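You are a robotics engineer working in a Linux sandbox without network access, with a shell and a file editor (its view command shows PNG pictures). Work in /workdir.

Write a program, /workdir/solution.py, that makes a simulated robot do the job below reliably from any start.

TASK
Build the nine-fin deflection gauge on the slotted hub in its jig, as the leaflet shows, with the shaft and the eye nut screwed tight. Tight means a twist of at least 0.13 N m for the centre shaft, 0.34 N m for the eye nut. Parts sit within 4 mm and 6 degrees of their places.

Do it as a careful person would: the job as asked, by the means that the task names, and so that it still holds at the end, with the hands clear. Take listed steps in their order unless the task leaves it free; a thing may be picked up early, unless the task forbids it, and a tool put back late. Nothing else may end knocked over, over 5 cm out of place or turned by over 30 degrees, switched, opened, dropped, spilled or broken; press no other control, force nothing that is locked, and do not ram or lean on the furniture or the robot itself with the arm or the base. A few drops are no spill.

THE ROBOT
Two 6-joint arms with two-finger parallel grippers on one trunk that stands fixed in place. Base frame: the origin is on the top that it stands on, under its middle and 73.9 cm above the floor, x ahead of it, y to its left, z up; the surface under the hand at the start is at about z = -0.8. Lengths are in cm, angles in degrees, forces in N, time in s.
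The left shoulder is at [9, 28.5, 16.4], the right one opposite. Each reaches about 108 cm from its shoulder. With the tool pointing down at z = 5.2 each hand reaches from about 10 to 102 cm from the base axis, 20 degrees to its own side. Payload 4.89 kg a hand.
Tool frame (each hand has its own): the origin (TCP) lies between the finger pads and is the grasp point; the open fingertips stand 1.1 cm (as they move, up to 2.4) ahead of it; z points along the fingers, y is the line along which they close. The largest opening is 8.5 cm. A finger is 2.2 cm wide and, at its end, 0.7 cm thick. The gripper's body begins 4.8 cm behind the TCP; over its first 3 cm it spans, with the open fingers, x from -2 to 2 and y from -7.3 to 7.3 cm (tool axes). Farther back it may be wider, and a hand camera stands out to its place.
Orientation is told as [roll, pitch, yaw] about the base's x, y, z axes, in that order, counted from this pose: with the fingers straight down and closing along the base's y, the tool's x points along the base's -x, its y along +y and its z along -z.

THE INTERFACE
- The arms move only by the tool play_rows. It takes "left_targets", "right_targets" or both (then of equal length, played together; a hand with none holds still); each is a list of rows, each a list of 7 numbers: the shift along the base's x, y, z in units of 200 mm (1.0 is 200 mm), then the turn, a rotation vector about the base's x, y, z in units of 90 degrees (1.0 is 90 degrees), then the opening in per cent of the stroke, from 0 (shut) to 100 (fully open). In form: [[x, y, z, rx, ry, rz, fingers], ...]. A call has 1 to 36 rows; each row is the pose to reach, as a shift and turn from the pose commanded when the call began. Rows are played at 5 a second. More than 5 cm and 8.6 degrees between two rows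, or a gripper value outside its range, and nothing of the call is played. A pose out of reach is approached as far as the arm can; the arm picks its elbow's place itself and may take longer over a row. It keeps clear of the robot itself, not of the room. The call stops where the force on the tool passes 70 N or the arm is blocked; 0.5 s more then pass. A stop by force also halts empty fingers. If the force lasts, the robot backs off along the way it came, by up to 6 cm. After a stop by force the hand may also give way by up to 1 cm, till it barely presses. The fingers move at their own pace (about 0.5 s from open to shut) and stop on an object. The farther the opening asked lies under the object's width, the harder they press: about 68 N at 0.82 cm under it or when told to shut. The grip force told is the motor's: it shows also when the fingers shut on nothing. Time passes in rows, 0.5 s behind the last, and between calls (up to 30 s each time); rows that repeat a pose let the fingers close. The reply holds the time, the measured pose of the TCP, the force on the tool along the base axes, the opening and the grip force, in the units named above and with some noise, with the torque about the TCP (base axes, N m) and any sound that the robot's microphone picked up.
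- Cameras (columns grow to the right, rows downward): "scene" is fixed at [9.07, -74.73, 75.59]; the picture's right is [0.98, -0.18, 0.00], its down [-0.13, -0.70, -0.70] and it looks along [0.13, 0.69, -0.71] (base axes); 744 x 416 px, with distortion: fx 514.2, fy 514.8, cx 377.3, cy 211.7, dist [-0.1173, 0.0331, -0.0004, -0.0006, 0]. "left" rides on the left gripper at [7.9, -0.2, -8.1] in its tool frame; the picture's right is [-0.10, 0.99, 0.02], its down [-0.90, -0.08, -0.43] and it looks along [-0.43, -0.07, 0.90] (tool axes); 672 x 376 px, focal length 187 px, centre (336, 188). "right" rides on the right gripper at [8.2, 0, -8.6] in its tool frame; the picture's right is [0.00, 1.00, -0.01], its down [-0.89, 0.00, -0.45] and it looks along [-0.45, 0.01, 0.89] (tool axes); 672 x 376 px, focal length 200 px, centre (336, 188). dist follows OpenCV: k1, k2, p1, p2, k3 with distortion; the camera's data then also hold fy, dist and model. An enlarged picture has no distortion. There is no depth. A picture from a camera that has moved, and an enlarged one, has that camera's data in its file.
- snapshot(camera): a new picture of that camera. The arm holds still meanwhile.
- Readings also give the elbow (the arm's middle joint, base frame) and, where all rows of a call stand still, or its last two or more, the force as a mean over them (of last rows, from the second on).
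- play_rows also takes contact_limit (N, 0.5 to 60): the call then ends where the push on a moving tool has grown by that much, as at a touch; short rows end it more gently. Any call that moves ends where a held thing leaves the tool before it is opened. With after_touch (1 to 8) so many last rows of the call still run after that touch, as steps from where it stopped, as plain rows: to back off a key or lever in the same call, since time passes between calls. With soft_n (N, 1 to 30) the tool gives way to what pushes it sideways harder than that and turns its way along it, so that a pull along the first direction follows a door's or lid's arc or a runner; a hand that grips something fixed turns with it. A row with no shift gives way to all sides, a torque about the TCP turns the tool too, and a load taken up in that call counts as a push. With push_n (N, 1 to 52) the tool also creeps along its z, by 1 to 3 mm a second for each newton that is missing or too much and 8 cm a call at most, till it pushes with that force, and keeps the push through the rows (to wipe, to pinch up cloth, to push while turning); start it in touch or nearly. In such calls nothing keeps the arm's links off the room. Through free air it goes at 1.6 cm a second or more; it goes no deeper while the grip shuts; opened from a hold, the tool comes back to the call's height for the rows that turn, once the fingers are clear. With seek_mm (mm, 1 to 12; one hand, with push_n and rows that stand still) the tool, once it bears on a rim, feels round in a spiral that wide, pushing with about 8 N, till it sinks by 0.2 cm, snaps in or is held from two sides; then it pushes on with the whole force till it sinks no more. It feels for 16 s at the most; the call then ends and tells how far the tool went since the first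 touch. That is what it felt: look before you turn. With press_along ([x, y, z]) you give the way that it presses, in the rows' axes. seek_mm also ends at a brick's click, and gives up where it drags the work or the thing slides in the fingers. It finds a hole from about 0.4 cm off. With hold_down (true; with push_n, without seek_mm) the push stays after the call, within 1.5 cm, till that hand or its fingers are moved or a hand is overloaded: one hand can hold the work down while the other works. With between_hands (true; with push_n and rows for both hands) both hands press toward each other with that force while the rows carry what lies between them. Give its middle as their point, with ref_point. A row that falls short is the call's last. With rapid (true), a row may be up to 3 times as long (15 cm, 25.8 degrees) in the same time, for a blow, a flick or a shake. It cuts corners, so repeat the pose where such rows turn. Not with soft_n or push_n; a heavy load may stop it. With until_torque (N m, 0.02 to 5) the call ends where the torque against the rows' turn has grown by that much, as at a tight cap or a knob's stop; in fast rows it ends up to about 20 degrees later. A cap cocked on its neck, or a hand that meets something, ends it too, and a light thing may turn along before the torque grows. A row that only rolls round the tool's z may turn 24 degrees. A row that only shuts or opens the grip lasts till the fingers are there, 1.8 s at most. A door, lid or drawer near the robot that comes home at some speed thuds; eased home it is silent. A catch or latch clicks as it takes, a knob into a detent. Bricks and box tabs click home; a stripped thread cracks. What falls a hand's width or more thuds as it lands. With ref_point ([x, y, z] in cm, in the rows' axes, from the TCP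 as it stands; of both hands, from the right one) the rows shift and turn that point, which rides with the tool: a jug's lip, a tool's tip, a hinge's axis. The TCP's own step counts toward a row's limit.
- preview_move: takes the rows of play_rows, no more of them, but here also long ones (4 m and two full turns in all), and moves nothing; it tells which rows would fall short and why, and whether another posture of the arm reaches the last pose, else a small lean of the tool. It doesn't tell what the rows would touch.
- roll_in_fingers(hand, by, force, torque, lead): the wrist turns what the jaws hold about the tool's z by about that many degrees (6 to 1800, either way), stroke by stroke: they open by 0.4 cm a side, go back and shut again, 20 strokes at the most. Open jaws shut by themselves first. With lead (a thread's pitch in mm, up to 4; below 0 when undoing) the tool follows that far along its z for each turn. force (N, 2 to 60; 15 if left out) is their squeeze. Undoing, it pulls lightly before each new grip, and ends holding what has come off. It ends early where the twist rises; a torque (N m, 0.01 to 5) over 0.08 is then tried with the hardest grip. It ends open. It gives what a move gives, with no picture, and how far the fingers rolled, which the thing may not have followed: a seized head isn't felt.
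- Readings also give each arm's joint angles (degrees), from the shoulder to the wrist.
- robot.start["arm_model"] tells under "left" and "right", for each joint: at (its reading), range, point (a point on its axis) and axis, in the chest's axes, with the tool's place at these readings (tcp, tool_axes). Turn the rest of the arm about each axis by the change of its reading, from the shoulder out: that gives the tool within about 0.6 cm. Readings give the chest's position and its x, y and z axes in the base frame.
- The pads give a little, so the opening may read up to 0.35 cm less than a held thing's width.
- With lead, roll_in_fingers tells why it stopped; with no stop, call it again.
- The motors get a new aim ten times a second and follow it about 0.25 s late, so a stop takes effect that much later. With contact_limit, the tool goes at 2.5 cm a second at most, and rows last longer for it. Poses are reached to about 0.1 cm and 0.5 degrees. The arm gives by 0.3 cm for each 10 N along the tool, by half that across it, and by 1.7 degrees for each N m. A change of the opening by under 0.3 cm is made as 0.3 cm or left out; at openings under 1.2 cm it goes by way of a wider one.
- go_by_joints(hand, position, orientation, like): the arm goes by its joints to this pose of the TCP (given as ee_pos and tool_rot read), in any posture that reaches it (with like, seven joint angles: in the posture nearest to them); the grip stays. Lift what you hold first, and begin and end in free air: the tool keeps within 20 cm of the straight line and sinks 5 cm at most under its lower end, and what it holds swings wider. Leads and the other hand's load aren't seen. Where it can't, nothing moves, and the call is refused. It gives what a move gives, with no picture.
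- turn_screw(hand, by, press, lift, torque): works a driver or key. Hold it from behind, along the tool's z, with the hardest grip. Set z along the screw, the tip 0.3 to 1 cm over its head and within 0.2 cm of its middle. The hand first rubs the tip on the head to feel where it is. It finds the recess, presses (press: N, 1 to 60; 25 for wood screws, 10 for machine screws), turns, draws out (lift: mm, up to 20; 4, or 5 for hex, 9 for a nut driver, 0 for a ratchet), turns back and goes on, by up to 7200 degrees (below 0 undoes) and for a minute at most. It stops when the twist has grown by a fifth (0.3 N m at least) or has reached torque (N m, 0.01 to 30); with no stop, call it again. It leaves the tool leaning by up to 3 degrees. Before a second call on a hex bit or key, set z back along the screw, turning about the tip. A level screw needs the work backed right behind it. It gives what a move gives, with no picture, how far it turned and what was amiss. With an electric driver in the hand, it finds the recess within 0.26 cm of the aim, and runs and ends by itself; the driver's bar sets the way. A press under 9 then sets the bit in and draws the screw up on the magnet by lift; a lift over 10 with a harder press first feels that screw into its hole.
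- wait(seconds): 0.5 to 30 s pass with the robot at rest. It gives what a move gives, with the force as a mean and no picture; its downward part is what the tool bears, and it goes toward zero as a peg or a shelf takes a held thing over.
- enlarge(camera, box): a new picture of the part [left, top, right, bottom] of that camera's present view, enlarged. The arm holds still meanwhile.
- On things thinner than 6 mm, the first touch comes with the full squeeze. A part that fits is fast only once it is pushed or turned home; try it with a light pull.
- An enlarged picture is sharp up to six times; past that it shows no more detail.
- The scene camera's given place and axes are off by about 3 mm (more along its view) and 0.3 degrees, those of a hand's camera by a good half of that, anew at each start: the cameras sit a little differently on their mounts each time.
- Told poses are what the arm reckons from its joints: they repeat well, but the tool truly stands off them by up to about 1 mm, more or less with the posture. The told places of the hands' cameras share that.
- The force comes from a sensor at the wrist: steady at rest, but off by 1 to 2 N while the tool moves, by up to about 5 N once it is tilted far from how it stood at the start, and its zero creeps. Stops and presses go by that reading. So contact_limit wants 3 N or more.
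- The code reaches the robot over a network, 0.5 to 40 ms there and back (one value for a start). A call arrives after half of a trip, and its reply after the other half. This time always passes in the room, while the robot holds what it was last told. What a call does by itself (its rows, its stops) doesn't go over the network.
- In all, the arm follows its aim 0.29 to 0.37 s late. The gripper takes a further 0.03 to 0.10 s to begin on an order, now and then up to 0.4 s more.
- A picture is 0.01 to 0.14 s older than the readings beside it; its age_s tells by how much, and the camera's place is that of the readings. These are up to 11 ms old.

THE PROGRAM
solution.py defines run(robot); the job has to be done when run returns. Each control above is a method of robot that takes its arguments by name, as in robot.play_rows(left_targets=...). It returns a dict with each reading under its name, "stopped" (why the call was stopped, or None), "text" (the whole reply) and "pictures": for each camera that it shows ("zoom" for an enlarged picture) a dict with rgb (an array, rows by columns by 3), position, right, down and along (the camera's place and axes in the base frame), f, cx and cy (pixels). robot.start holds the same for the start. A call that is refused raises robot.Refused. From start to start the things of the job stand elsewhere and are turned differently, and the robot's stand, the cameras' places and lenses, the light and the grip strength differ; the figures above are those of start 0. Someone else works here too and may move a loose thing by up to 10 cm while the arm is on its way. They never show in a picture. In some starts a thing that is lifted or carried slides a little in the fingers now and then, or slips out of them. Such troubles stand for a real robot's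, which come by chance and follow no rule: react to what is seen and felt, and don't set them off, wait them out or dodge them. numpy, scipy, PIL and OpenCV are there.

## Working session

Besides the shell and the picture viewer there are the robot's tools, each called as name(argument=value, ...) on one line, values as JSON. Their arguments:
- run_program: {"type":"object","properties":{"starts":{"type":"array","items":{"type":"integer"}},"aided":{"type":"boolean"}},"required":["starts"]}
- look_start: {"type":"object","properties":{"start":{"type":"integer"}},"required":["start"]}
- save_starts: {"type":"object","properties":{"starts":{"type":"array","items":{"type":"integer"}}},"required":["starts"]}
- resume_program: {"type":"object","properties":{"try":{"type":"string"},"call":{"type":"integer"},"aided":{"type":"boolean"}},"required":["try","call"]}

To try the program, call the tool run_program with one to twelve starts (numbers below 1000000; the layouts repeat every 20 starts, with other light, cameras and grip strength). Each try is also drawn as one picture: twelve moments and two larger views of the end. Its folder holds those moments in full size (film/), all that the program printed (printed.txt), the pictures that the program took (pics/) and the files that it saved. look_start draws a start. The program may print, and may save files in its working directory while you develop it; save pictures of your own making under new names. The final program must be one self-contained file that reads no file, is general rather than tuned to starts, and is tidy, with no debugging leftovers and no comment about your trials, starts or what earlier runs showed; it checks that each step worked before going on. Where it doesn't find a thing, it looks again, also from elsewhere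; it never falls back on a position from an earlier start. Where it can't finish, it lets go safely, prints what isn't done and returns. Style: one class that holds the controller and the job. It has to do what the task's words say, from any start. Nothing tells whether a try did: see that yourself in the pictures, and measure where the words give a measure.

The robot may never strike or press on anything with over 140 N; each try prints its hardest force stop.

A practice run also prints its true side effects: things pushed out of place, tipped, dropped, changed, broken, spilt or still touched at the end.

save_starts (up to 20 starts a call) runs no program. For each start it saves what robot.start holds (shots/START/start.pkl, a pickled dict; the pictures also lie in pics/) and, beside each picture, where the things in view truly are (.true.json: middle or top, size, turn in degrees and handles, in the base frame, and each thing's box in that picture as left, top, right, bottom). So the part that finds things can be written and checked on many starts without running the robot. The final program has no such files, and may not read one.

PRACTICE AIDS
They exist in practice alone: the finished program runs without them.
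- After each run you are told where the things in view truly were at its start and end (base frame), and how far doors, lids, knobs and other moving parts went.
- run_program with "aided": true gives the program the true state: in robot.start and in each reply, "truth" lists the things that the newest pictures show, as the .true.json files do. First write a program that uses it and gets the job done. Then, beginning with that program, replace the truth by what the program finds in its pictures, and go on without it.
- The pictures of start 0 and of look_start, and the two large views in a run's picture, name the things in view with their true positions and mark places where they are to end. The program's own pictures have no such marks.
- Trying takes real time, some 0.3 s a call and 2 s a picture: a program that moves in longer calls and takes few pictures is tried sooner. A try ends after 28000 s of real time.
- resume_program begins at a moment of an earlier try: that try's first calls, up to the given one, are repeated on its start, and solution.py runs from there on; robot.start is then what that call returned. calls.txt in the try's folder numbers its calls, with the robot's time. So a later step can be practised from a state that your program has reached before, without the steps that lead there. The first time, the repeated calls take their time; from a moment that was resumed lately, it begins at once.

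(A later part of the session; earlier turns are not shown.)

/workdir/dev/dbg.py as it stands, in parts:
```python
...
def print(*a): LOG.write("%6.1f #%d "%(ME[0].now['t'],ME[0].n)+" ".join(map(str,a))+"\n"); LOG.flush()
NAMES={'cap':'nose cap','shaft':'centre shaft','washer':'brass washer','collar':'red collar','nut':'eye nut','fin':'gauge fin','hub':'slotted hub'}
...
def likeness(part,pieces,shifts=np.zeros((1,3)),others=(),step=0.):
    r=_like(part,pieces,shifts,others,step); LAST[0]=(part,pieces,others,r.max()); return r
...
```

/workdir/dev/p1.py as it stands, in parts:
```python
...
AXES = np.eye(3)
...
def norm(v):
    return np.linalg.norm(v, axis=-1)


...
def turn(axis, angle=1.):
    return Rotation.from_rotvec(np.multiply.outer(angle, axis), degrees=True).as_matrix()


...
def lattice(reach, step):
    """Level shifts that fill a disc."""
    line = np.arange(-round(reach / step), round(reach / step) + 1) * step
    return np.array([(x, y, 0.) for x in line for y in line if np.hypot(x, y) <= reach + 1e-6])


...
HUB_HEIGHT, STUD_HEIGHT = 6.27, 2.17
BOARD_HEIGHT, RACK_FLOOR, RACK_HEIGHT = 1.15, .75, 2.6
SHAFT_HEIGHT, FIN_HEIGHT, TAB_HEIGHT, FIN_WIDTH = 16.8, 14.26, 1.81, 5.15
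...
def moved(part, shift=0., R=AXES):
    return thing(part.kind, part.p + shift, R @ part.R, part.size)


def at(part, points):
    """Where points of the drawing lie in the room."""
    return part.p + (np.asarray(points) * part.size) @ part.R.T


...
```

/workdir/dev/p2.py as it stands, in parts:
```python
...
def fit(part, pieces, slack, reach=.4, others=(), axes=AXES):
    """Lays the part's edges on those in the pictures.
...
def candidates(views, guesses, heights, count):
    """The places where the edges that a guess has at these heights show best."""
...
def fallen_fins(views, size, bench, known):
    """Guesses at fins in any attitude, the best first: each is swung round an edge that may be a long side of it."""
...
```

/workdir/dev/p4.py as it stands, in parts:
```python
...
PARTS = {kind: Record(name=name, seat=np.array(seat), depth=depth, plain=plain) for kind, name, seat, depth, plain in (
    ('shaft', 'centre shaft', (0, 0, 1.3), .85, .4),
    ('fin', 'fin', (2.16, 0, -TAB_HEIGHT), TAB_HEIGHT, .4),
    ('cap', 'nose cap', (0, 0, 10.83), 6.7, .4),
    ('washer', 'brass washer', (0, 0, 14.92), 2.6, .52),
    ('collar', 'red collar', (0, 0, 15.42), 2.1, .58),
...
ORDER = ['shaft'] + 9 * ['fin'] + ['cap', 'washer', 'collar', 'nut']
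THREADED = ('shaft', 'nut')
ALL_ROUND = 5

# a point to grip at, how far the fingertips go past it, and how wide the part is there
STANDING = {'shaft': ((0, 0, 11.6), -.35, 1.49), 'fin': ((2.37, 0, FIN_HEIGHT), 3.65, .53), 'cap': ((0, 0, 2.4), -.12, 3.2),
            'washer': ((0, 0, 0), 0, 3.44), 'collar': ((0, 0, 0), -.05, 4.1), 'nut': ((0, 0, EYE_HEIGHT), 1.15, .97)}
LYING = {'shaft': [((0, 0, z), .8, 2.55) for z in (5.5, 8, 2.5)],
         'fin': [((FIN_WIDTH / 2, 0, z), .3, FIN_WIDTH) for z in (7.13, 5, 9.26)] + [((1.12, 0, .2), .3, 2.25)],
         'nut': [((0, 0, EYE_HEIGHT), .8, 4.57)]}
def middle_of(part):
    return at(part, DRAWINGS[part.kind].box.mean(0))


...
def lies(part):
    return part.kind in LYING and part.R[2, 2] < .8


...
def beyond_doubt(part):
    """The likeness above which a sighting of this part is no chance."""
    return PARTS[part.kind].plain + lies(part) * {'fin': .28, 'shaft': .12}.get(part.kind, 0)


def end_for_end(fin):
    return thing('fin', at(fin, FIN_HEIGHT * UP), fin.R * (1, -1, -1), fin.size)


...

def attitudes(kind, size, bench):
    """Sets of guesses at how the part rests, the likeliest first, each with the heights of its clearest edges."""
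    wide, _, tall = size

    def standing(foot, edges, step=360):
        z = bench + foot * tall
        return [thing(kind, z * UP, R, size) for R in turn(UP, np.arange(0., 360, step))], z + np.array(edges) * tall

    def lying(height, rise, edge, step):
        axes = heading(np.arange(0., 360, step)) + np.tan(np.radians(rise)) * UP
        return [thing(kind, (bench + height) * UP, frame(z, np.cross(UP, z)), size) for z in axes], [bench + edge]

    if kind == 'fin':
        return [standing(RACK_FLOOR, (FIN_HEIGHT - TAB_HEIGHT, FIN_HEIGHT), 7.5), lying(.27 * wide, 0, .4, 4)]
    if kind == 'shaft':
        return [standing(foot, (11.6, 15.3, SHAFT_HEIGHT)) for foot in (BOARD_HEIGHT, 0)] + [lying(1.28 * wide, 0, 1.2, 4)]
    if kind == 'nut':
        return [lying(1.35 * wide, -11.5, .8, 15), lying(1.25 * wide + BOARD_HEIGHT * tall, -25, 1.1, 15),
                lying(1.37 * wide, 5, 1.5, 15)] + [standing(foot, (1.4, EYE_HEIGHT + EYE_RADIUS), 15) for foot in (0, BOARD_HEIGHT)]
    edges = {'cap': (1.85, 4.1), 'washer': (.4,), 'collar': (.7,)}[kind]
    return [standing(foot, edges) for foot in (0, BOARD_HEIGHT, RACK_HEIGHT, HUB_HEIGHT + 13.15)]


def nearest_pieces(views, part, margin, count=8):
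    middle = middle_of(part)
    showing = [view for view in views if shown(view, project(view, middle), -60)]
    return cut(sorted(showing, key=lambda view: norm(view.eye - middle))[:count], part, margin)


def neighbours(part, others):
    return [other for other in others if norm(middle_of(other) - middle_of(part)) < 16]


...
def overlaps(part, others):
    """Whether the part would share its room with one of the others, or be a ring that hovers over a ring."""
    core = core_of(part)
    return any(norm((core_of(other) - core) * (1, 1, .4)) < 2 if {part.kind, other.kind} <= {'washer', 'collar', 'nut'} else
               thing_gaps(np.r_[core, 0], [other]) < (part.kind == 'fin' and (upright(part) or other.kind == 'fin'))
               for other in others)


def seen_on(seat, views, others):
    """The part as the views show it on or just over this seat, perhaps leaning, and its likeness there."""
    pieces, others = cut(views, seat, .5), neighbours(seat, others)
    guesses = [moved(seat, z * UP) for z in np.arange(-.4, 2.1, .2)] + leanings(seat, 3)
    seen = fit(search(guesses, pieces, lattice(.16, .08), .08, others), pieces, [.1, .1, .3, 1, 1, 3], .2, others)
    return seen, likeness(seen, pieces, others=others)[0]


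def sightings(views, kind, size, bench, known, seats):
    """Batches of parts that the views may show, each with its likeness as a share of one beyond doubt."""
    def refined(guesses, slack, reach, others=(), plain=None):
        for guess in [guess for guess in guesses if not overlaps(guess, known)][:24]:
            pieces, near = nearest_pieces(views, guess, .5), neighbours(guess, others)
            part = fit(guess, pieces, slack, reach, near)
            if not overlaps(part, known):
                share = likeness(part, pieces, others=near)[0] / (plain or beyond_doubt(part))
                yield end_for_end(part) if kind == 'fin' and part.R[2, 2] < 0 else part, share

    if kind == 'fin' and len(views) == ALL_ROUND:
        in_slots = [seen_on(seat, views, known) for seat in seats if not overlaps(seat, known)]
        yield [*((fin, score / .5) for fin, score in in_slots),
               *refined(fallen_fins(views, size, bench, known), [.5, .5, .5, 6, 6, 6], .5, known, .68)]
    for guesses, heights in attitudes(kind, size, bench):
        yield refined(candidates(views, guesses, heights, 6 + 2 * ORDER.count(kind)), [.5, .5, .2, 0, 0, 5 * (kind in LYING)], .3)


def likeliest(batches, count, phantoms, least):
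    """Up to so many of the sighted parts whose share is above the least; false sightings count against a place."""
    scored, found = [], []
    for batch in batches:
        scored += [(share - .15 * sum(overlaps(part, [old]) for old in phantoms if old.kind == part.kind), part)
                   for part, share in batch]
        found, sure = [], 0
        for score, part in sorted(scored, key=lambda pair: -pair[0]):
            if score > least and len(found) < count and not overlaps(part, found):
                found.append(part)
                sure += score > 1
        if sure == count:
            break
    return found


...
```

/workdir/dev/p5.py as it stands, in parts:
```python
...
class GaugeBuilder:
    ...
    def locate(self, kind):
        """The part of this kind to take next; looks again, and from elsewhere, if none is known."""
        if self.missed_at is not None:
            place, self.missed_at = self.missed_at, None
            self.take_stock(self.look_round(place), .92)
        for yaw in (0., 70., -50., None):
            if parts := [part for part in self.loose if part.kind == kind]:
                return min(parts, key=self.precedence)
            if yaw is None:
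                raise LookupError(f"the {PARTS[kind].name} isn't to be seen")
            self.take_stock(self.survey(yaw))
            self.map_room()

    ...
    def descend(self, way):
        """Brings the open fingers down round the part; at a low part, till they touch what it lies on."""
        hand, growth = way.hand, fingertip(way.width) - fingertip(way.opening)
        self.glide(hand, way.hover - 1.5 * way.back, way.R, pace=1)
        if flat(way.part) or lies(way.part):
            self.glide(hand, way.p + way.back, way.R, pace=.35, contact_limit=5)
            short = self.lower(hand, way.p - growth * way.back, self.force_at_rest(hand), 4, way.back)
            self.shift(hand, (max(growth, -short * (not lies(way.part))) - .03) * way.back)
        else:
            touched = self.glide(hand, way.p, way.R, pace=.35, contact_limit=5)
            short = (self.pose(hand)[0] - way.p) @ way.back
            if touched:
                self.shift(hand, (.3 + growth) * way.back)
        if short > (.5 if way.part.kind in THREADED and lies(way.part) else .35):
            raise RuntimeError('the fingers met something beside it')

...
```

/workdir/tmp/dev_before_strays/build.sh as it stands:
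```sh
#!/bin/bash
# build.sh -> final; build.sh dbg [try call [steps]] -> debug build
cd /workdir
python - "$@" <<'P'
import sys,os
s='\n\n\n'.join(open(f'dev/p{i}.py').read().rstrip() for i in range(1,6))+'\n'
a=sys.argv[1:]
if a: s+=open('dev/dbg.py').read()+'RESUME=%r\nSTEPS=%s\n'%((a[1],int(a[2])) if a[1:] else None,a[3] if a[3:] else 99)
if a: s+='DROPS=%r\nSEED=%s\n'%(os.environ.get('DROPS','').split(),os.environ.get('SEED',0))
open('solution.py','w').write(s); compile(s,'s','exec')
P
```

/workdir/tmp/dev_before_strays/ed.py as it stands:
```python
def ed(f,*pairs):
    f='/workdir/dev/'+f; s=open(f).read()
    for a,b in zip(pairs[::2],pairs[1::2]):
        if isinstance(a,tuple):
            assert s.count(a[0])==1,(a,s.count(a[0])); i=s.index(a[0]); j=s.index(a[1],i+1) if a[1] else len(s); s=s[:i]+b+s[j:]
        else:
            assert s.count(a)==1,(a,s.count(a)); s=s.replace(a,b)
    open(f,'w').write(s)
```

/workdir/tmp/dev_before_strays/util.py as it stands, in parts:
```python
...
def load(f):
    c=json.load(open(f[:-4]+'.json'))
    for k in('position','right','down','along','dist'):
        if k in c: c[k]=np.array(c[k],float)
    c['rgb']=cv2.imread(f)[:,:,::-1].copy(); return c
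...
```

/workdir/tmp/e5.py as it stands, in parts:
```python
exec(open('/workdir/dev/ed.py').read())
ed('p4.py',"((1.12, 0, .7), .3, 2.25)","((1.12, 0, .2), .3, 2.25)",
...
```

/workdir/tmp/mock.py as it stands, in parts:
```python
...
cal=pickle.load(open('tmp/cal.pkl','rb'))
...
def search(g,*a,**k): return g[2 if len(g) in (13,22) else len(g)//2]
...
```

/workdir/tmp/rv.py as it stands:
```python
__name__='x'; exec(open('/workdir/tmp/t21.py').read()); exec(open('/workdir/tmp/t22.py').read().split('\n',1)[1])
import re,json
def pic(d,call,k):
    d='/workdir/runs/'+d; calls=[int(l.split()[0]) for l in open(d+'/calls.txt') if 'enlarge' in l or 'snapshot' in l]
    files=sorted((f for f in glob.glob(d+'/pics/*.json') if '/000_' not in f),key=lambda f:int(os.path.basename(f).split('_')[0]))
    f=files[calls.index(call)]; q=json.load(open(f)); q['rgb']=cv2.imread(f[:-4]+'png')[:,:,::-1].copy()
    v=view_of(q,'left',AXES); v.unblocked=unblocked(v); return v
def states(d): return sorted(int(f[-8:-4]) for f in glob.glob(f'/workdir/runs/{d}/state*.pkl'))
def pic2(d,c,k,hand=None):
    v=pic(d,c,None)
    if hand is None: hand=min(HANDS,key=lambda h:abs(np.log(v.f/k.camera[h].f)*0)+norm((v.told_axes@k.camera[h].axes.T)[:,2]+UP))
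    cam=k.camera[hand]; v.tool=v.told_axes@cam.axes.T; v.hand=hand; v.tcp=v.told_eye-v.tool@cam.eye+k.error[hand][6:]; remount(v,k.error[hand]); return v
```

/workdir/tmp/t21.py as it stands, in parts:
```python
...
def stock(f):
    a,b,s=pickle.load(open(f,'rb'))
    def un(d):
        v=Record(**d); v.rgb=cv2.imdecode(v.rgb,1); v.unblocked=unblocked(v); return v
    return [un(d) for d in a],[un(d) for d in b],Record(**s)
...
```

View /workdir/tmp/a.png

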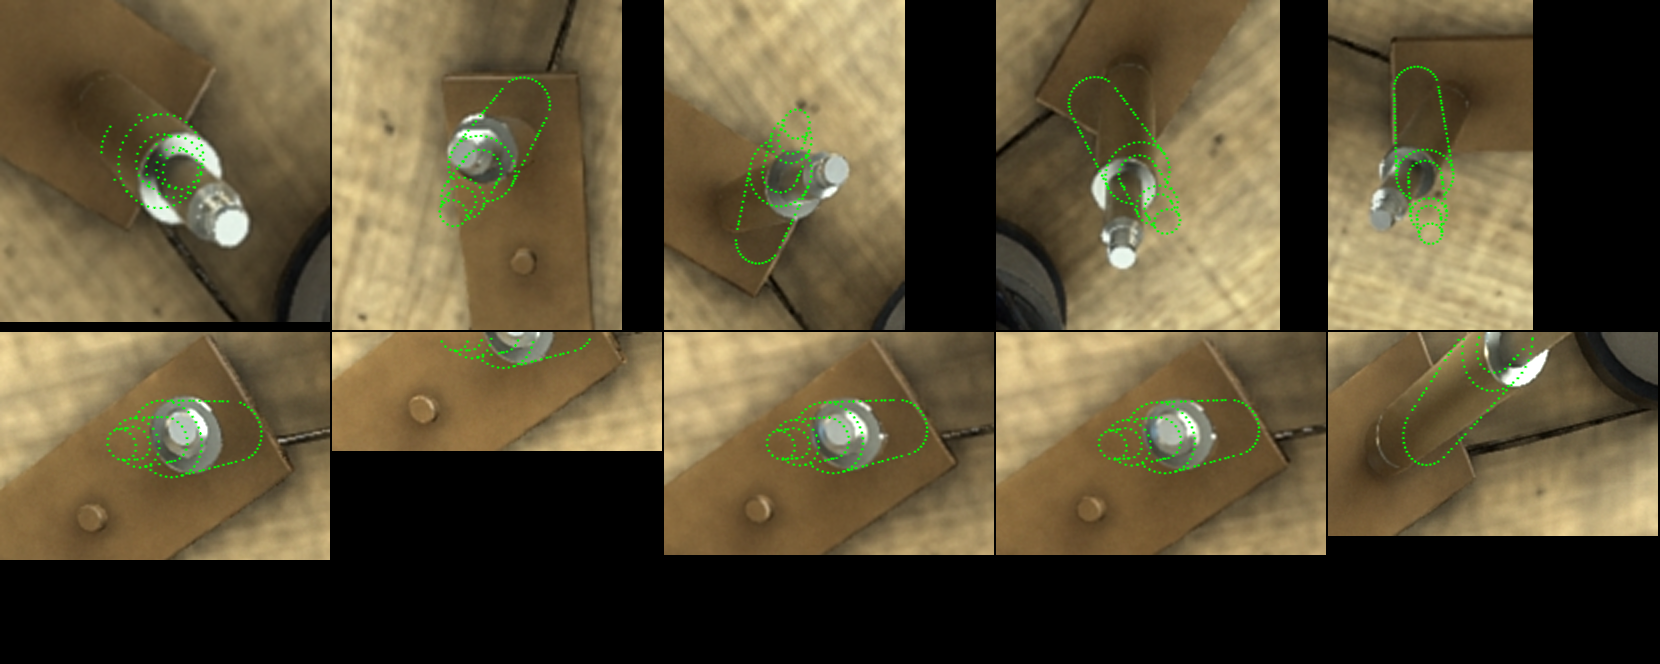

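```bash
cd /workdir && export OMP_NUM_THREADS=1; python - <<'E'
exec(open('/workdir/dev/ed.py').read())
ed('p4.py',('def sightings(','def likeliest('),'''def sightings(views, kind, size, bench, known, seats):
    """Batches of parts that the views may show, each with its likeness as a share of one beyond doubt.

    Views from all round one place also show a part that has come to rest askew.
    """
    def refined(guesses, askew, plain=None):
        for guess in [guess for guess in guesses if not overlaps(guess, known)][:24]:
            pieces, near = nearest_pieces(views, guess, .5), neighbours(guess, known * askew)
            if askew:
                guess = guess if kind == 'fin' else search(tiltings(guess, 15), pieces, lattice(.3, .3), .3)
                part = fit(guess, pieces, [.5, .5, .5, 6, 6, 6], .5, near)
            else:
                part = fit(guess, pieces, [.5, .5, .2, 0, 0, 5 * (kind in LYING)], .3)
            if not overlaps(part, known):
                share = likeness(part, pieces, others=near)[0] / (plain or beyond_doubt(part))
                yield end_for_end(part) if kind == 'fin' and part.R[2, 2] < 0 else part, share

    all_round = len(views) == ALL_ROUND
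    if kind == 'fin' and all_round:
        in_slots = [seen_on(seat, views, known) for seat in seats if not overlaps(seat, known)]
        yield [*((fin, score / .5) for fin, score in in_slots), *refined(fallen_fins(views, size, bench, known), True, .68)]
    for guesses, heights in attitudes(kind, size, bench):
        yield refined(candidates(views, guesses, heights, 6 + 2 * ORDER.count(kind)), all_round and kind != 'fin')


''','def attitudes(','''def tiltings(part, most):
    """The part, tilted by up to this much to every side about the point where it is gripped."""
    pivot = at(part, STANDING[part.kind][0])
    return [moved(part, (R - AXES) @ (part.p - pivot), R) for R in turn(lattice(most, most / 3))]


def attitudes(''',"for foot in (0, BOARD_HEIGHT)]\n","for foot in (0, BOARD_HEIGHT, CAP_TOP)]\n","RACK_HEIGHT, HUB_HEIGHT + 13.15)","RACK_HEIGHT, CAP_TOP)","ALL_ROUND = 5\n","CAP_TOP = HUB_HEIGHT + 13.15\nALL_ROUND = 5\n")
ed('p5.py',"(not lies(way.part))) - .03)","(not lies(way.part))) + .01)")
E
cat > tmp/t56.py <<'E'
__name__='x'; exec(open('/workdir/tmp/rv.py').read())
KN={v:k for k,v in NAMES.items()}; C=[]
for d in sorted(glob.glob('/workdir/runs/02[0-9]*')+glob.glob('/workdir/runs/03[0-9]*')):
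    if os.path.exists(d+'/log.txt'):
        for l in open(d+'/log.txt'):
            if (m:=re.search(r'#(\d+)    truth (\[\(.*)',l)) and 'gauge fin' not in l: C.append((d,int(m[1]),eval(m[2])[0]))
for d,n,(name,c,tilt) in C[int(sys.argv[1])::2]:
    vs,ov,s=stock(f'{d}/stock{n:04d}.pkl'); kind=KN[name]; known=s.built+[p for p in s.loose if p.kind!=kind]; t0=time.time()
    R=[(sh,bi,norm(middle_of(p)-c),np.degrees(np.arccos(min(p.R[2,2],1)))) for bi,b in enumerate(sightings(vs,kind,s.size,s.bench,known,[])) for p,sh in b]
    T=sorted([r for r in R if r[2]<2.5],reverse=True); F=sorted([r for r in R if r[2]>=2.5],reverse=True)
    print(d[-12:],n,kind,tilt,'T',['%.2f b%d off%.1f t%.0f'%r for r in T[:3]],'F',['%.2f b%d off%.1f'%r[:3] for r in F[:1]],'%.0fs'%(time.time()-t0),flush=True)
E
(python tmp/t56.py 0 > tmp/o0.txt 2>&1 &  python tmp/t56.py 1 > tmp/o1.txt 2>&1; wait); sort -k3,3 -k1,1 tmp/o0.txt tmp/o1.txt
```

```text
022_start120 341 cap 180 T ['1.46 b1 off1.8 t0', '1.41 b2 off2.3 t0', '0.91 b0 off0.7 t0'] F ['0.42 b2 off29.9'] 4s
022_start121 356 cap 176 T [] F ['0.43 b1 off54.3'] 4s
022_start130 337 cap 0 T ['1.75 b1 off0.1 t0', '1.74 b0 off0.0 t0', '1.28 b2 off2.2 t0'] F ['0.52 b2 off31.6'] 4s
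022_start132 365 cap 130 T [] F ['0.36 b1 off201.8'] 4s
022_start135 355 cap 0 T ['1.61 b0 off0.1 t0', '1.60 b1 off0.3 t0', '1.17 b2 off2.3 t0'] F ['0.47 b2 off31.4'] 4s
022_start137 343 cap 0 T ['1.63 b0 off0.2 t0', '1.29 b1 off1.5 t0'] F ['0.80 b2 off2.9'] 3s
022_start137 365 cap 0 T ['1.63 b0 off0.2 t0', '1.28 b1 off1.5 t0'] F ['0.81 b2 off2.9'] 3s
026_start163 479 cap 0 T ['1.68 b1 off0.1 t1', '1.68 b0 off0.1 t1', '1.35 b2 off1.6 t2'] F ['0.39 b0 off15.0'] 15s
026_start166 455 cap 0 T ['1.68 b1 off0.1 t1', '1.67 b0 off0.1 t1', '1.23 b2 off1.9 t2'] F ['0.54 b2 off35.7'] 17s
026_start168 435 cap 0 T ['1.66 b1 off0.1 t1', '1.66 b0 off0.1 t1', '1.29 b2 off1.3 t2'] F ['0.61 b0 off24.6'] 12s
027_start162 381 cap 0 T ['1.57 b1 off0.1 t1', '1.57 b0 off0.1 t1', '0.98 b2 off1.8 t2'] F ['0.42 b1 off18.4'] 14s
027_start164 436 cap 90 T [] F ['0.54 b2 off38.4'] 18s
027_start172 358 cap 0 T ['1.59 b1 off0.2 t1', '1.59 b0 off0.2 t1', '1.06 b2 off1.8 t9'] F ['0.39 b1 off13.5'] 13s
027_start172 381 cap 15 T ['1.63 b2 off0.2 t15', '1.62 b0 off0.2 t15', '1.62 b1 off0.2 t15'] F ['0.37 b1 off11.0'] 14s
027_start174 411 cap 0 T ['1.76 b1 off0.1 t1', '1.75 b0 off0.1 t1', '1.18 b2 off2.0 t7'] F ['0.42 b2 off45.3'] 14s
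027_start178 432 cap 0 T ['1.65 b1 off0.1 t0', '1.64 b0 off0.1 t0', '1.16 b2 off1.8 t3'] F ['0.50 b2 off11.6'] 16s
022_start130 438 collar 0 T ['1.52 b0 off0.1 t0', '1.43 b1 off1.0 t0'] F ['0.96 b2 off2.6'] 1s
026_start177 620 collar 0 T ['1.55 b1 off0.0 t3', '1.54 b0 off0.3 t5', '1.01 b2 off2.4 t11'] F ['0.43 b0 off13.2'] 5s
027_start162 501 collar 0 T ['1.56 b1 off0.1 t2', '1.56 b0 off0.2 t3', '1.51 b2 off0.6 t7'] F ['0.82 b0 off29.9'] 4s
027_start172 497 collar 0 T ['1.18 b0 off0.2 t8', '1.17 b1 off0.2 t7', '0.96 b2 off1.3 t15'] F ['0.81 b0 off33.0'] 5s
027_start174 480 collar 0 T ['1.56 b1 off0.2 t1', '1.55 b0 off0.2 t4', '1.52 b2 off0.4 t2'] F ['0.52 b2 off18.8'] 5s
027_start178 551 collar 0 T ['1.56 b1 off0.1 t3', '1.56 b0 off0.2 t3', '1.55 b2 off0.3 t3'] F ['0.61 b0 off34.2'] 4s
022_start130 502 nut 102 T ['1.19 b0 off0.1 t101', '0.93 b1 off0.3 t115', '0.92 b0 off1.1 t101'] F ['0.64 b3 off38.6'] 16s
022_start135 487 nut 102 T ['1.20 b0 off0.2 t101', '0.98 b2 off1.0 t85', '0.97 b1 off0.5 t115'] F ['0.68 b4 off47.0'] 17s
022_start137 534 nut 100 T ['1.20 b0 off0.3 t101', '0.61 b2 off1.1 t85', '0.61 b0 off0.7 t101'] F ['0.42 b5 off38.1'] 15s
022_start137 563 nut 100 T ['1.20 b0 off0.1 t101', '1.10 b1 off0.3 t115', '1.05 b2 off0.5 t85'] F ['0.62 b0 off54.0'] 16s
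024_start301 529 nut 101 T ['1.06 b0 off0.1 t101', '0.91 b0 off0.9 t101', '0.91 b2 off1.1 t85'] F ['0.58 b3 off41.1'] 16s
027_start162 567 nut 102 T ['1.16 b0 off0.0 t99', '1.16 b1 off0.0 t99', '1.15 b2 off0.1 t99'] F ['0.87 b1 off26.9'] 24s
027_start172 577 nut 0 T ['0.87 b5 off0.2 t4'] F ['0.65 b3 off23.8'] 24s
027_start174 548 nut 85 T ['1.31 b0 off0.2 t88', '1.31 b2 off0.3 t88', '1.23 b1 off0.3 t94'] F ['0.69 b2 off39.5'] 24s
027_start176 609 nut 101 T [] F ['0.61 b3 off65.8'] 23s
027_start178 619 nut 103 T ['1.30 b0 off0.1 t103', '1.30 b2 off0.2 t103', '1.30 b1 off0.2 t103'] F ['0.58 b4 off2.8'] 26s
020_start120 117 shaft 0 T [] F ['0.78 b2 off36.2'] 7s
020_start120 126 shaft 0 T [] F ['0.75 b2 off31.1'] 7s
020_start121 120 shaft 98 T ['0.99 b2 off0.4 t90', '0.57 b2 off1.4 t90'] F ['0.64 b2 off35.7'] 7s
020_start122 123 shaft 0 T [] F ['0.73 b2 off37.1'] 7s
020_start122 132 shaft 0 T [] F ['0.63 b1 off39.1'] 7s
020_start122 146 shaft 0 T [] F ['0.62 b2 off48.2'] 8s
020_start122 158 shaft 0 T [] F ['0.58 b2 off31.1'] 8s
020_start122 174 shaft 0 T [] F ['0.70 b2 off35.5'] 8s
020_start122 184 shaft 0 T [] F ['0.59 b2 off28.8'] 8s
020_start123 122 shaft 0 T ['1.48 b0 off0.0 t0', '1.02 b1 off1.1 t0'] F ['0.79 b2 off20.5'] 9s
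020_start124 122 shaft 0 T [] F ['0.68 b2 off34.5'] 8s
020_start124 135 shaft 0 T [] F ['0.67 b2 off36.2'] 8s
020_start124 145 shaft 0 T [] F ['0.65 b2 off42.1'] 8s
020_start124 212 shaft 0 T [] F ['0.66 b2 off32.7'] 8s
020_start124 226 shaft 0 T [] F ['0.79 b1 off31.7'] 8s
020_start124 237 shaft 0 T [] F ['0.61 b2 off35.4'] 8s
020_start124 251 shaft 0 T [] F ['0.59 b2 off34.7'] 8s
020_start124 265 shaft 0 T [] F ['0.67 b2 off38.5'] 8s
020_start124 275 shaft 0 T [] F ['0.67 b2 off42.1'] 8s
020_start126 120 shaft 90 T ['1.25 b2 off0.2 t90', '0.73 b2 off1.5 t90', '0.70 b2 off0.4 t90'] F ['0.81 b2 off4.8'] 9s
020_start126 131 shaft 90 T ['1.27 b2 off0.2 t90', '0.72 b2 off1.5 t90', '0.72 b2 off0.5 t90'] F ['0.83 b2 off4.8'] 9s
020_start126 142 shaft 90 T ['1.26 b2 off0.2 t90', '0.74 b2 off0.4 t90', '0.73 b2 off1.5 t90'] F ['0.83 b2 off4.8'] 8s
020_start126 151 shaft 90 T ['1.25 b2 off0.2 t90', '0.74 b2 off0.5 t90', '0.71 b2 off1.5 t90'] F ['0.78 b2 off4.8'] 9s
020_start126 162 shaft 90 T ['1.24 b2 off0.2 t90', '0.71 b2 off1.5 t90', '0.67 b2 off0.5 t90'] F ['0.82 b2 off4.8'] 9s
020_start126 173 shaft 90 T ['1.25 b2 off0.2 t90', '0.73 b2 off0.4 t90', '0.72 b2 off1.5 t90'] F ['0.82 b2 off4.8'] 8s
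020_start126 183 shaft 90 T ['1.24 b2 off0.2 t90', '0.72 b2 off0.4 t90', '0.71 b2 off1.5 t90'] F ['0.82 b2 off4.8'] 8s
020_start126 193 shaft 90 T ['1.24 b2 off0.2 t90', '0.72 b2 off0.5 t90', '0.70 b2 off1.5 t90'] F ['0.79 b2 off4.8'] 8s
020_start126 204 shaft 90 T ['1.25 b2 off0.2 t90', '0.72 b2 off0.2 t90', '0.69 b2 off1.5 t90'] F ['0.82 b2 off4.8'] 8s
020_start128 119 shaft 0 T ['1.43 b0 off0.1 t0', '0.92 b1 off1.2 t0'] F ['0.71 b2 off17.6'] 8s
027_start162 119 shaft 0 T ['1.41 b0 off0.1 t0', '1.40 b1 off0.1 t0'] F ['0.68 b2 off9.7'] 14s
027_start164 131 shaft 93 T ['1.03 b2 off0.1 t93', '0.62 b2 off1.3 t94', '0.62 b2 off0.3 t82'] F ['0.62 b2 off9.0'] 14s
027_start167 131 shaft 90 T ['1.18 b2 off0.1 t88', '0.85 b2 off2.0 t89', '0.76 b2 off0.2 t85'] F ['0.77 b2 off5.2'] 13s
027_start169 120 shaft 13 T ['1.41 b0 off0.1 t13', '1.39 b1 off0.1 t13'] F ['0.56 b2 off13.8'] 13s
027_start170 120 shaft 0 T ['1.20 b1 off0.1 t0', '1.19 b0 off0.2 t0'] F ['0.78 b2 off26.2'] 13s
027_start172 131 shaft 0 T ['1.36 b0 off0.1 t0', '1.35 b1 off0.2 t0'] F ['0.65 b2 off9.6'] 13s
027_start174 119 shaft 0 T ['1.52 b0 off0.1 t0', '1.50 b1 off0.2 t0'] F ['0.73 b2 off22.5'] 14s
027_start176 119 shaft 90 T ['1.29 b2 off0.1 t91', '0.68 b2 off0.3 t85', '0.56 b2 off1.9 t80'] F ['0.69 b2 off14.2'] 12s
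027_start178 121 shaft 90 T ['1.06 b2 off0.1 t90', '0.58 b2 off2.4 t93'] F ['0.65 b2 off14.7'] 13s
027_start179 119 shaft 85 T ['1.04 b2 off0.2 t84', '0.66 b2 off1.0 t80', '0.65 b2 off1.3 t81'] F ['0.84 b0 off36.1'] 14s
022_start130 384 washer 0 T ['1.45 b0 off0.1 t0', '1.19 b1 off1.0 t0'] F ['0.73 b2 off2.7'] 1s
022_start135 401 washer 0 T ['1.37 b0 off0.1 t0', '1.20 b1 off1.0 t0', '0.83 b2 off2.4 t0'] F ['0.59 b0 off6.7'] 1s
022_start137 415 washer 0 T ['1.38 b2 off0.1 t0', '0.78 b1 off1.6 t0'] F ['0.68 b0 off3.0'] 1s
024_start303 341 washer 0 T ['0.78 b0 off0.2 t0', '0.76 b1 off1.6 t0'] F ['0.76 b2 off3.4'] 1s
024_start303 416 washer 0 T ['0.80 b1 off1.6 t0', '0.80 b0 off0.3 t0'] F ['0.77 b2 off3.3'] 1s
024_start303 430 washer 0 T ['0.82 b0 off0.3 t0', '0.79 b1 off1.6 t0'] F ['0.79 b2 off3.3'] 1s
024_start303 503 washer 0 T ['0.83 b1 off1.5 t0', '0.83 b0 off0.2 t0'] F ['0.79 b2 off3.2'] 1s
024_start303 516 washer 0 T ['0.84 b0 off0.3 t0', '0.81 b1 off1.6 t0'] F ['0.78 b2 off3.4'] 1s
024_start303 532 washer 0 T ['0.82 b0 off0.2 t0', '0.81 b1 off1.6 t0'] F ['0.78 b2 off3.4'] 1s
027_start162 428 washer 0 T ['1.51 b0 off0.1 t4', '1.49 b1 off0.0 t4', '0.98 b2 off1.8 t4'] F ['0.69 b0 off23.3'] 4s
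027_start162 447 washer 0 T ['1.55 b0 off0.2 t6', '1.53 b1 off0.1 t6'] F ['0.73 b2 off2.6'] 4s
027_start170 383 washer 0 T [] F ['0.80 b2 off8.2'] 4s
027_start170 512 washer 0 T [] F ['0.73 b2 off8.3'] 4s
027_start172 434 washer 0 T ['1.48 b1 off0.1 t9', '1.47 b0 off0.1 t4', '1.01 b2 off1.8 t11'] F ['0.68 b0 off7.2'] 4s
027_start176 509 washer 0 T ['1.12 b0 off0.1 t4', '1.09 b1 off0.3 t4', '0.66 b2 off2.2 t12'] F ['1.06 b2 off36.8'] 4s
027_start178 491 washer 0 T ['1.41 b1 off0.2 t5', '1.40 b0 off0.1 t4', '1.03 b2 off1.6 t11'] F ['0.59 b0 off9.5'] 5s
```

```bash
cd /workdir && export OMP_NUM_THREADS=1; python - <<'E'
exec(open('/workdir/dev/ed.py').read())
ed('p4.py',"all_round and kind != 'fin')","all_round and kind in ('shaft', 'cap', 'nut'))",
"""        return [standing(foot, (11.6, 15.3, SHAFT_HEIGHT)) for foot in (BOARD_HEIGHT, 0)] + [lying(1.28 * wide, 0, 1.2, 4)]
""","""        first, *others = (standing(foot, (11.6, 15.3, SHAFT_HEIGHT)) for foot in (BOARD_HEIGHT, 0, HUB_HEIGHT + 1))
        return [first, lying(1.28 * wide, 0, 1.2, 4), *others]
""")
ed('p5.py','''f"the {PARTS[kind].name} isn't to be seen"''','''f'no {PARTS[kind].name} is to be seen within reach\'''')
E
dev/build.sh && timeout 550 python tmp/mock.py 3 2>&1 | tail -5; dev/build.sh dbg
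```

```text
Stopped: list index out of range. Not fitted: 1 centre shaft, 9 fin, 1 nose cap, 1 brass washer, 1 red collar, 1 eye nut
3 sim 43 19 44 cpu 0
```

```bash
cd /workdir && cat tmp/mock.py | head -60
```

```text
exec(open('/workdir/dev/t.py').read())
cal=pickle.load(open('tmp/cal.pkl','rb'))
class Mock:
    class Refused(Exception): pass
    def __init__(s): s.start=pickle.load(open('shots/3/start.pkl','rb')); s.s=dict(s.start); s.s['stopped']=None; s.want=0; s.t=0; s.pics=0; s.calls=0
    def rot(s,h): return Rotation.from_euler('xyz',s.s[h+'_tool_rot'],degrees=True).as_matrix()@FINGERS_DOWN
    def play_rows(s,**k):
        h='left' if 'left_targets' in k else 'right'; r=np.array(k[h+'_targets']); assert 0<len(r)<=36; z=np.r_[np.zeros((1,7)),r]; T=Rotation.from_rotvec(z[:,3:6]*90,degrees=True)
        d=norm(np.diff(z[:,:3]*20,axis=0)).max(); a=np.degrees((T[1:]*T[:-1].inv()).magnitude()).max()
        assert d<=5 and (a<=8.6 or d<.1 and a<=24),(d,a)
        s.s[h+'_ee_pos']=(s.s[h+'_ee_pos']+r[-1,:3]*20).tolist(); s.s[h+'_tool_rot']=Rotation.from_matrix(T[-1].as_matrix()@s.rot(h)@FINGERS_DOWN).as_euler('xyz',degrees=True).tolist()
        s.s[h+'_grip_width']=r[-1,6]*.085 or s.want; s.t+=len(r)*.2+.5; s.calls+=1
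        if 'until_torque' in k: s.s[h+'_torque']=[0,0,s.s[h+'_torque'][2]*20+.004]
        return s.s
    def wait(s,seconds): s.t+=seconds; s.calls+=1; return s.s
    def roll_in_fingers(s,**k): return dict(s.s,stopped='rose to the torque asked')
    def pic(s,h):
        s.pics+=1; R=s.rot(h); A=R@b.camera[h].axes
        return dict(s.start['pictures'][h],position=s.s[h+'_ee_pos']+R@b.camera[h].eye,right=A[:,0],down=A[:,1],along=A[:,2])
    def snapshot(s,camera): return {'pictures':{camera:s.pic(camera)}}
    def enlarge(s,camera,box): return {'pictures':{'zoom':s.pic(camera)}}
def fit(part,*a,**k): return part
def search(g,*a,**k): return g[2 if len(g) in (13,22) else len(g)//2]
def likeness(*a,**k): return np.array([.9])
def find_fixtures(*a): return []
def stature(v,f,b): return f[0].size[2]
class G(GaugeBuilder):
    def shut_on(s,h,p,w): s.robot.want=w; return GaugeBuilder.shut_on(s,h,p,w)
    def find_hub(s):
        s.survey(); g,size,z0=facts(n); W=V(n,['wide'],err=cal[n])
        for v in W: v.wood=bare_wood(v,z0)
        s.bench=z0; s.size=size; s.overviews=W; hub=Record(**cal[n]['hubleft']); hub.size=size; s.built=[hub]
        s.loose=[true_thing(k,t,size) for k in NAMES for t in g(NAMES[k])]; s.fixtures=[thing('rack',p.p,p.R,p.size) for p in s.loose if p.kind=='fin']; return []
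for n in map(int,sys.argv[1:]):
    t0=time.time(); r=Mock(); b=G(r); b.run(); print(n,'sim %.0f'%r.t,r.calls,r.pics,'cpu %.0f'%(time.time()-t0))
```

```bash
cd /workdir && export OMP_NUM_THREADS=1; python -c "
import pickle;print(list(pickle.load(open('tmp/cal.pkl','rb'))))" 2>&1 | tail -1; timeout 500 python tmp/mock.py 1 2>&1 | tail -3
```

```text
[100, 101, 102, 103, 104, 105, 106, 107, 108, 109]
Stopped: list index out of range. Not fitted: 1 centre shaft, 9 fin, 1 nose cap, 1 brass washer, 1 red collar, 1 eye nut
1 sim 43 19 44 cpu 0
```

```bash
cd /workdir && export OMP_NUM_THREADS=1; timeout 500 python tmp/mock.py 101 2>&1 | tail -3; tail -4 solution.py
```

```text
centre shaft: there is no clear way
Stopped: the centre shaft failed 10 times. Not fitted: 1 centre shaft, 9 fin, 1 nose cap, 1 brass washer, 1 red collar, 1 eye nut
101 sim 352 141 132 cpu 11
RESUME=None
STEPS=99
DROPS=[]
SEED=0
```

```bash
cd /workdir && export OMP_NUM_THREADS=1; timeout 500 python tmp/mock.py 100 101 102 103 2>&1 | uniq -c | tail -30
```

```text
      4 centre shaft: it isn't on its seat
      1 centre shaft: it can't be taken from there
      5 centre shaft: there is no clear way
      1 Stopped: the centre shaft failed 10 times. Not fitted: 1 centre shaft, 9 fin, 1 nose cap, 1 brass washer, 1 red collar, 1 eye nut
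      1 100 sim 352 141 132 cpu 11
      4 centre shaft: it isn't on its seat
      1 centre shaft: it can't be taken from there
      5 centre shaft: there is no clear way
      1 Stopped: the centre shaft failed 10 times. Not fitted: 1 centre shaft, 9 fin, 1 nose cap, 1 brass washer, 1 red collar, 1 eye nut
      1 101 sim 352 141 132 cpu 10
      4 centre shaft: it isn't on its seat
      1 centre shaft: it can't be taken from there
      5 centre shaft: there is no clear way
      1 Stopped: the centre shaft failed 10 times. Not fitted: 1 centre shaft, 9 fin, 1 nose cap, 1 brass washer, 1 red collar, 1 eye nut
      1 102 sim 360 145 132 cpu 11
      4 centre shaft: it isn't on its seat
      1 centre shaft: it can't be taken from there
      5 centre shaft: there is no clear way
      1 Stopped: the centre shaft failed 10 times. Not fitted: 1 centre shaft, 9 fin, 1 nose cap, 1 brass washer, 1 red collar, 1 eye nut
      1 103 sim 357 142 132 cpu 11
```

```bash
cd /workdir && export OMP_NUM_THREADS=1; sed -i 's/in (13,22)/in (14,22)/' tmp/mock.py; timeout 500 python tmp/mock.py 100 2>&1 | uniq -c | tail -5
```

```text
     10 eye nut: it doesn't come tight
      1 Stopped: the eye nut failed 10 times. Not fitted: 1 eye nut
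      1 100 sim 3013 1748 103 cpu 10
```

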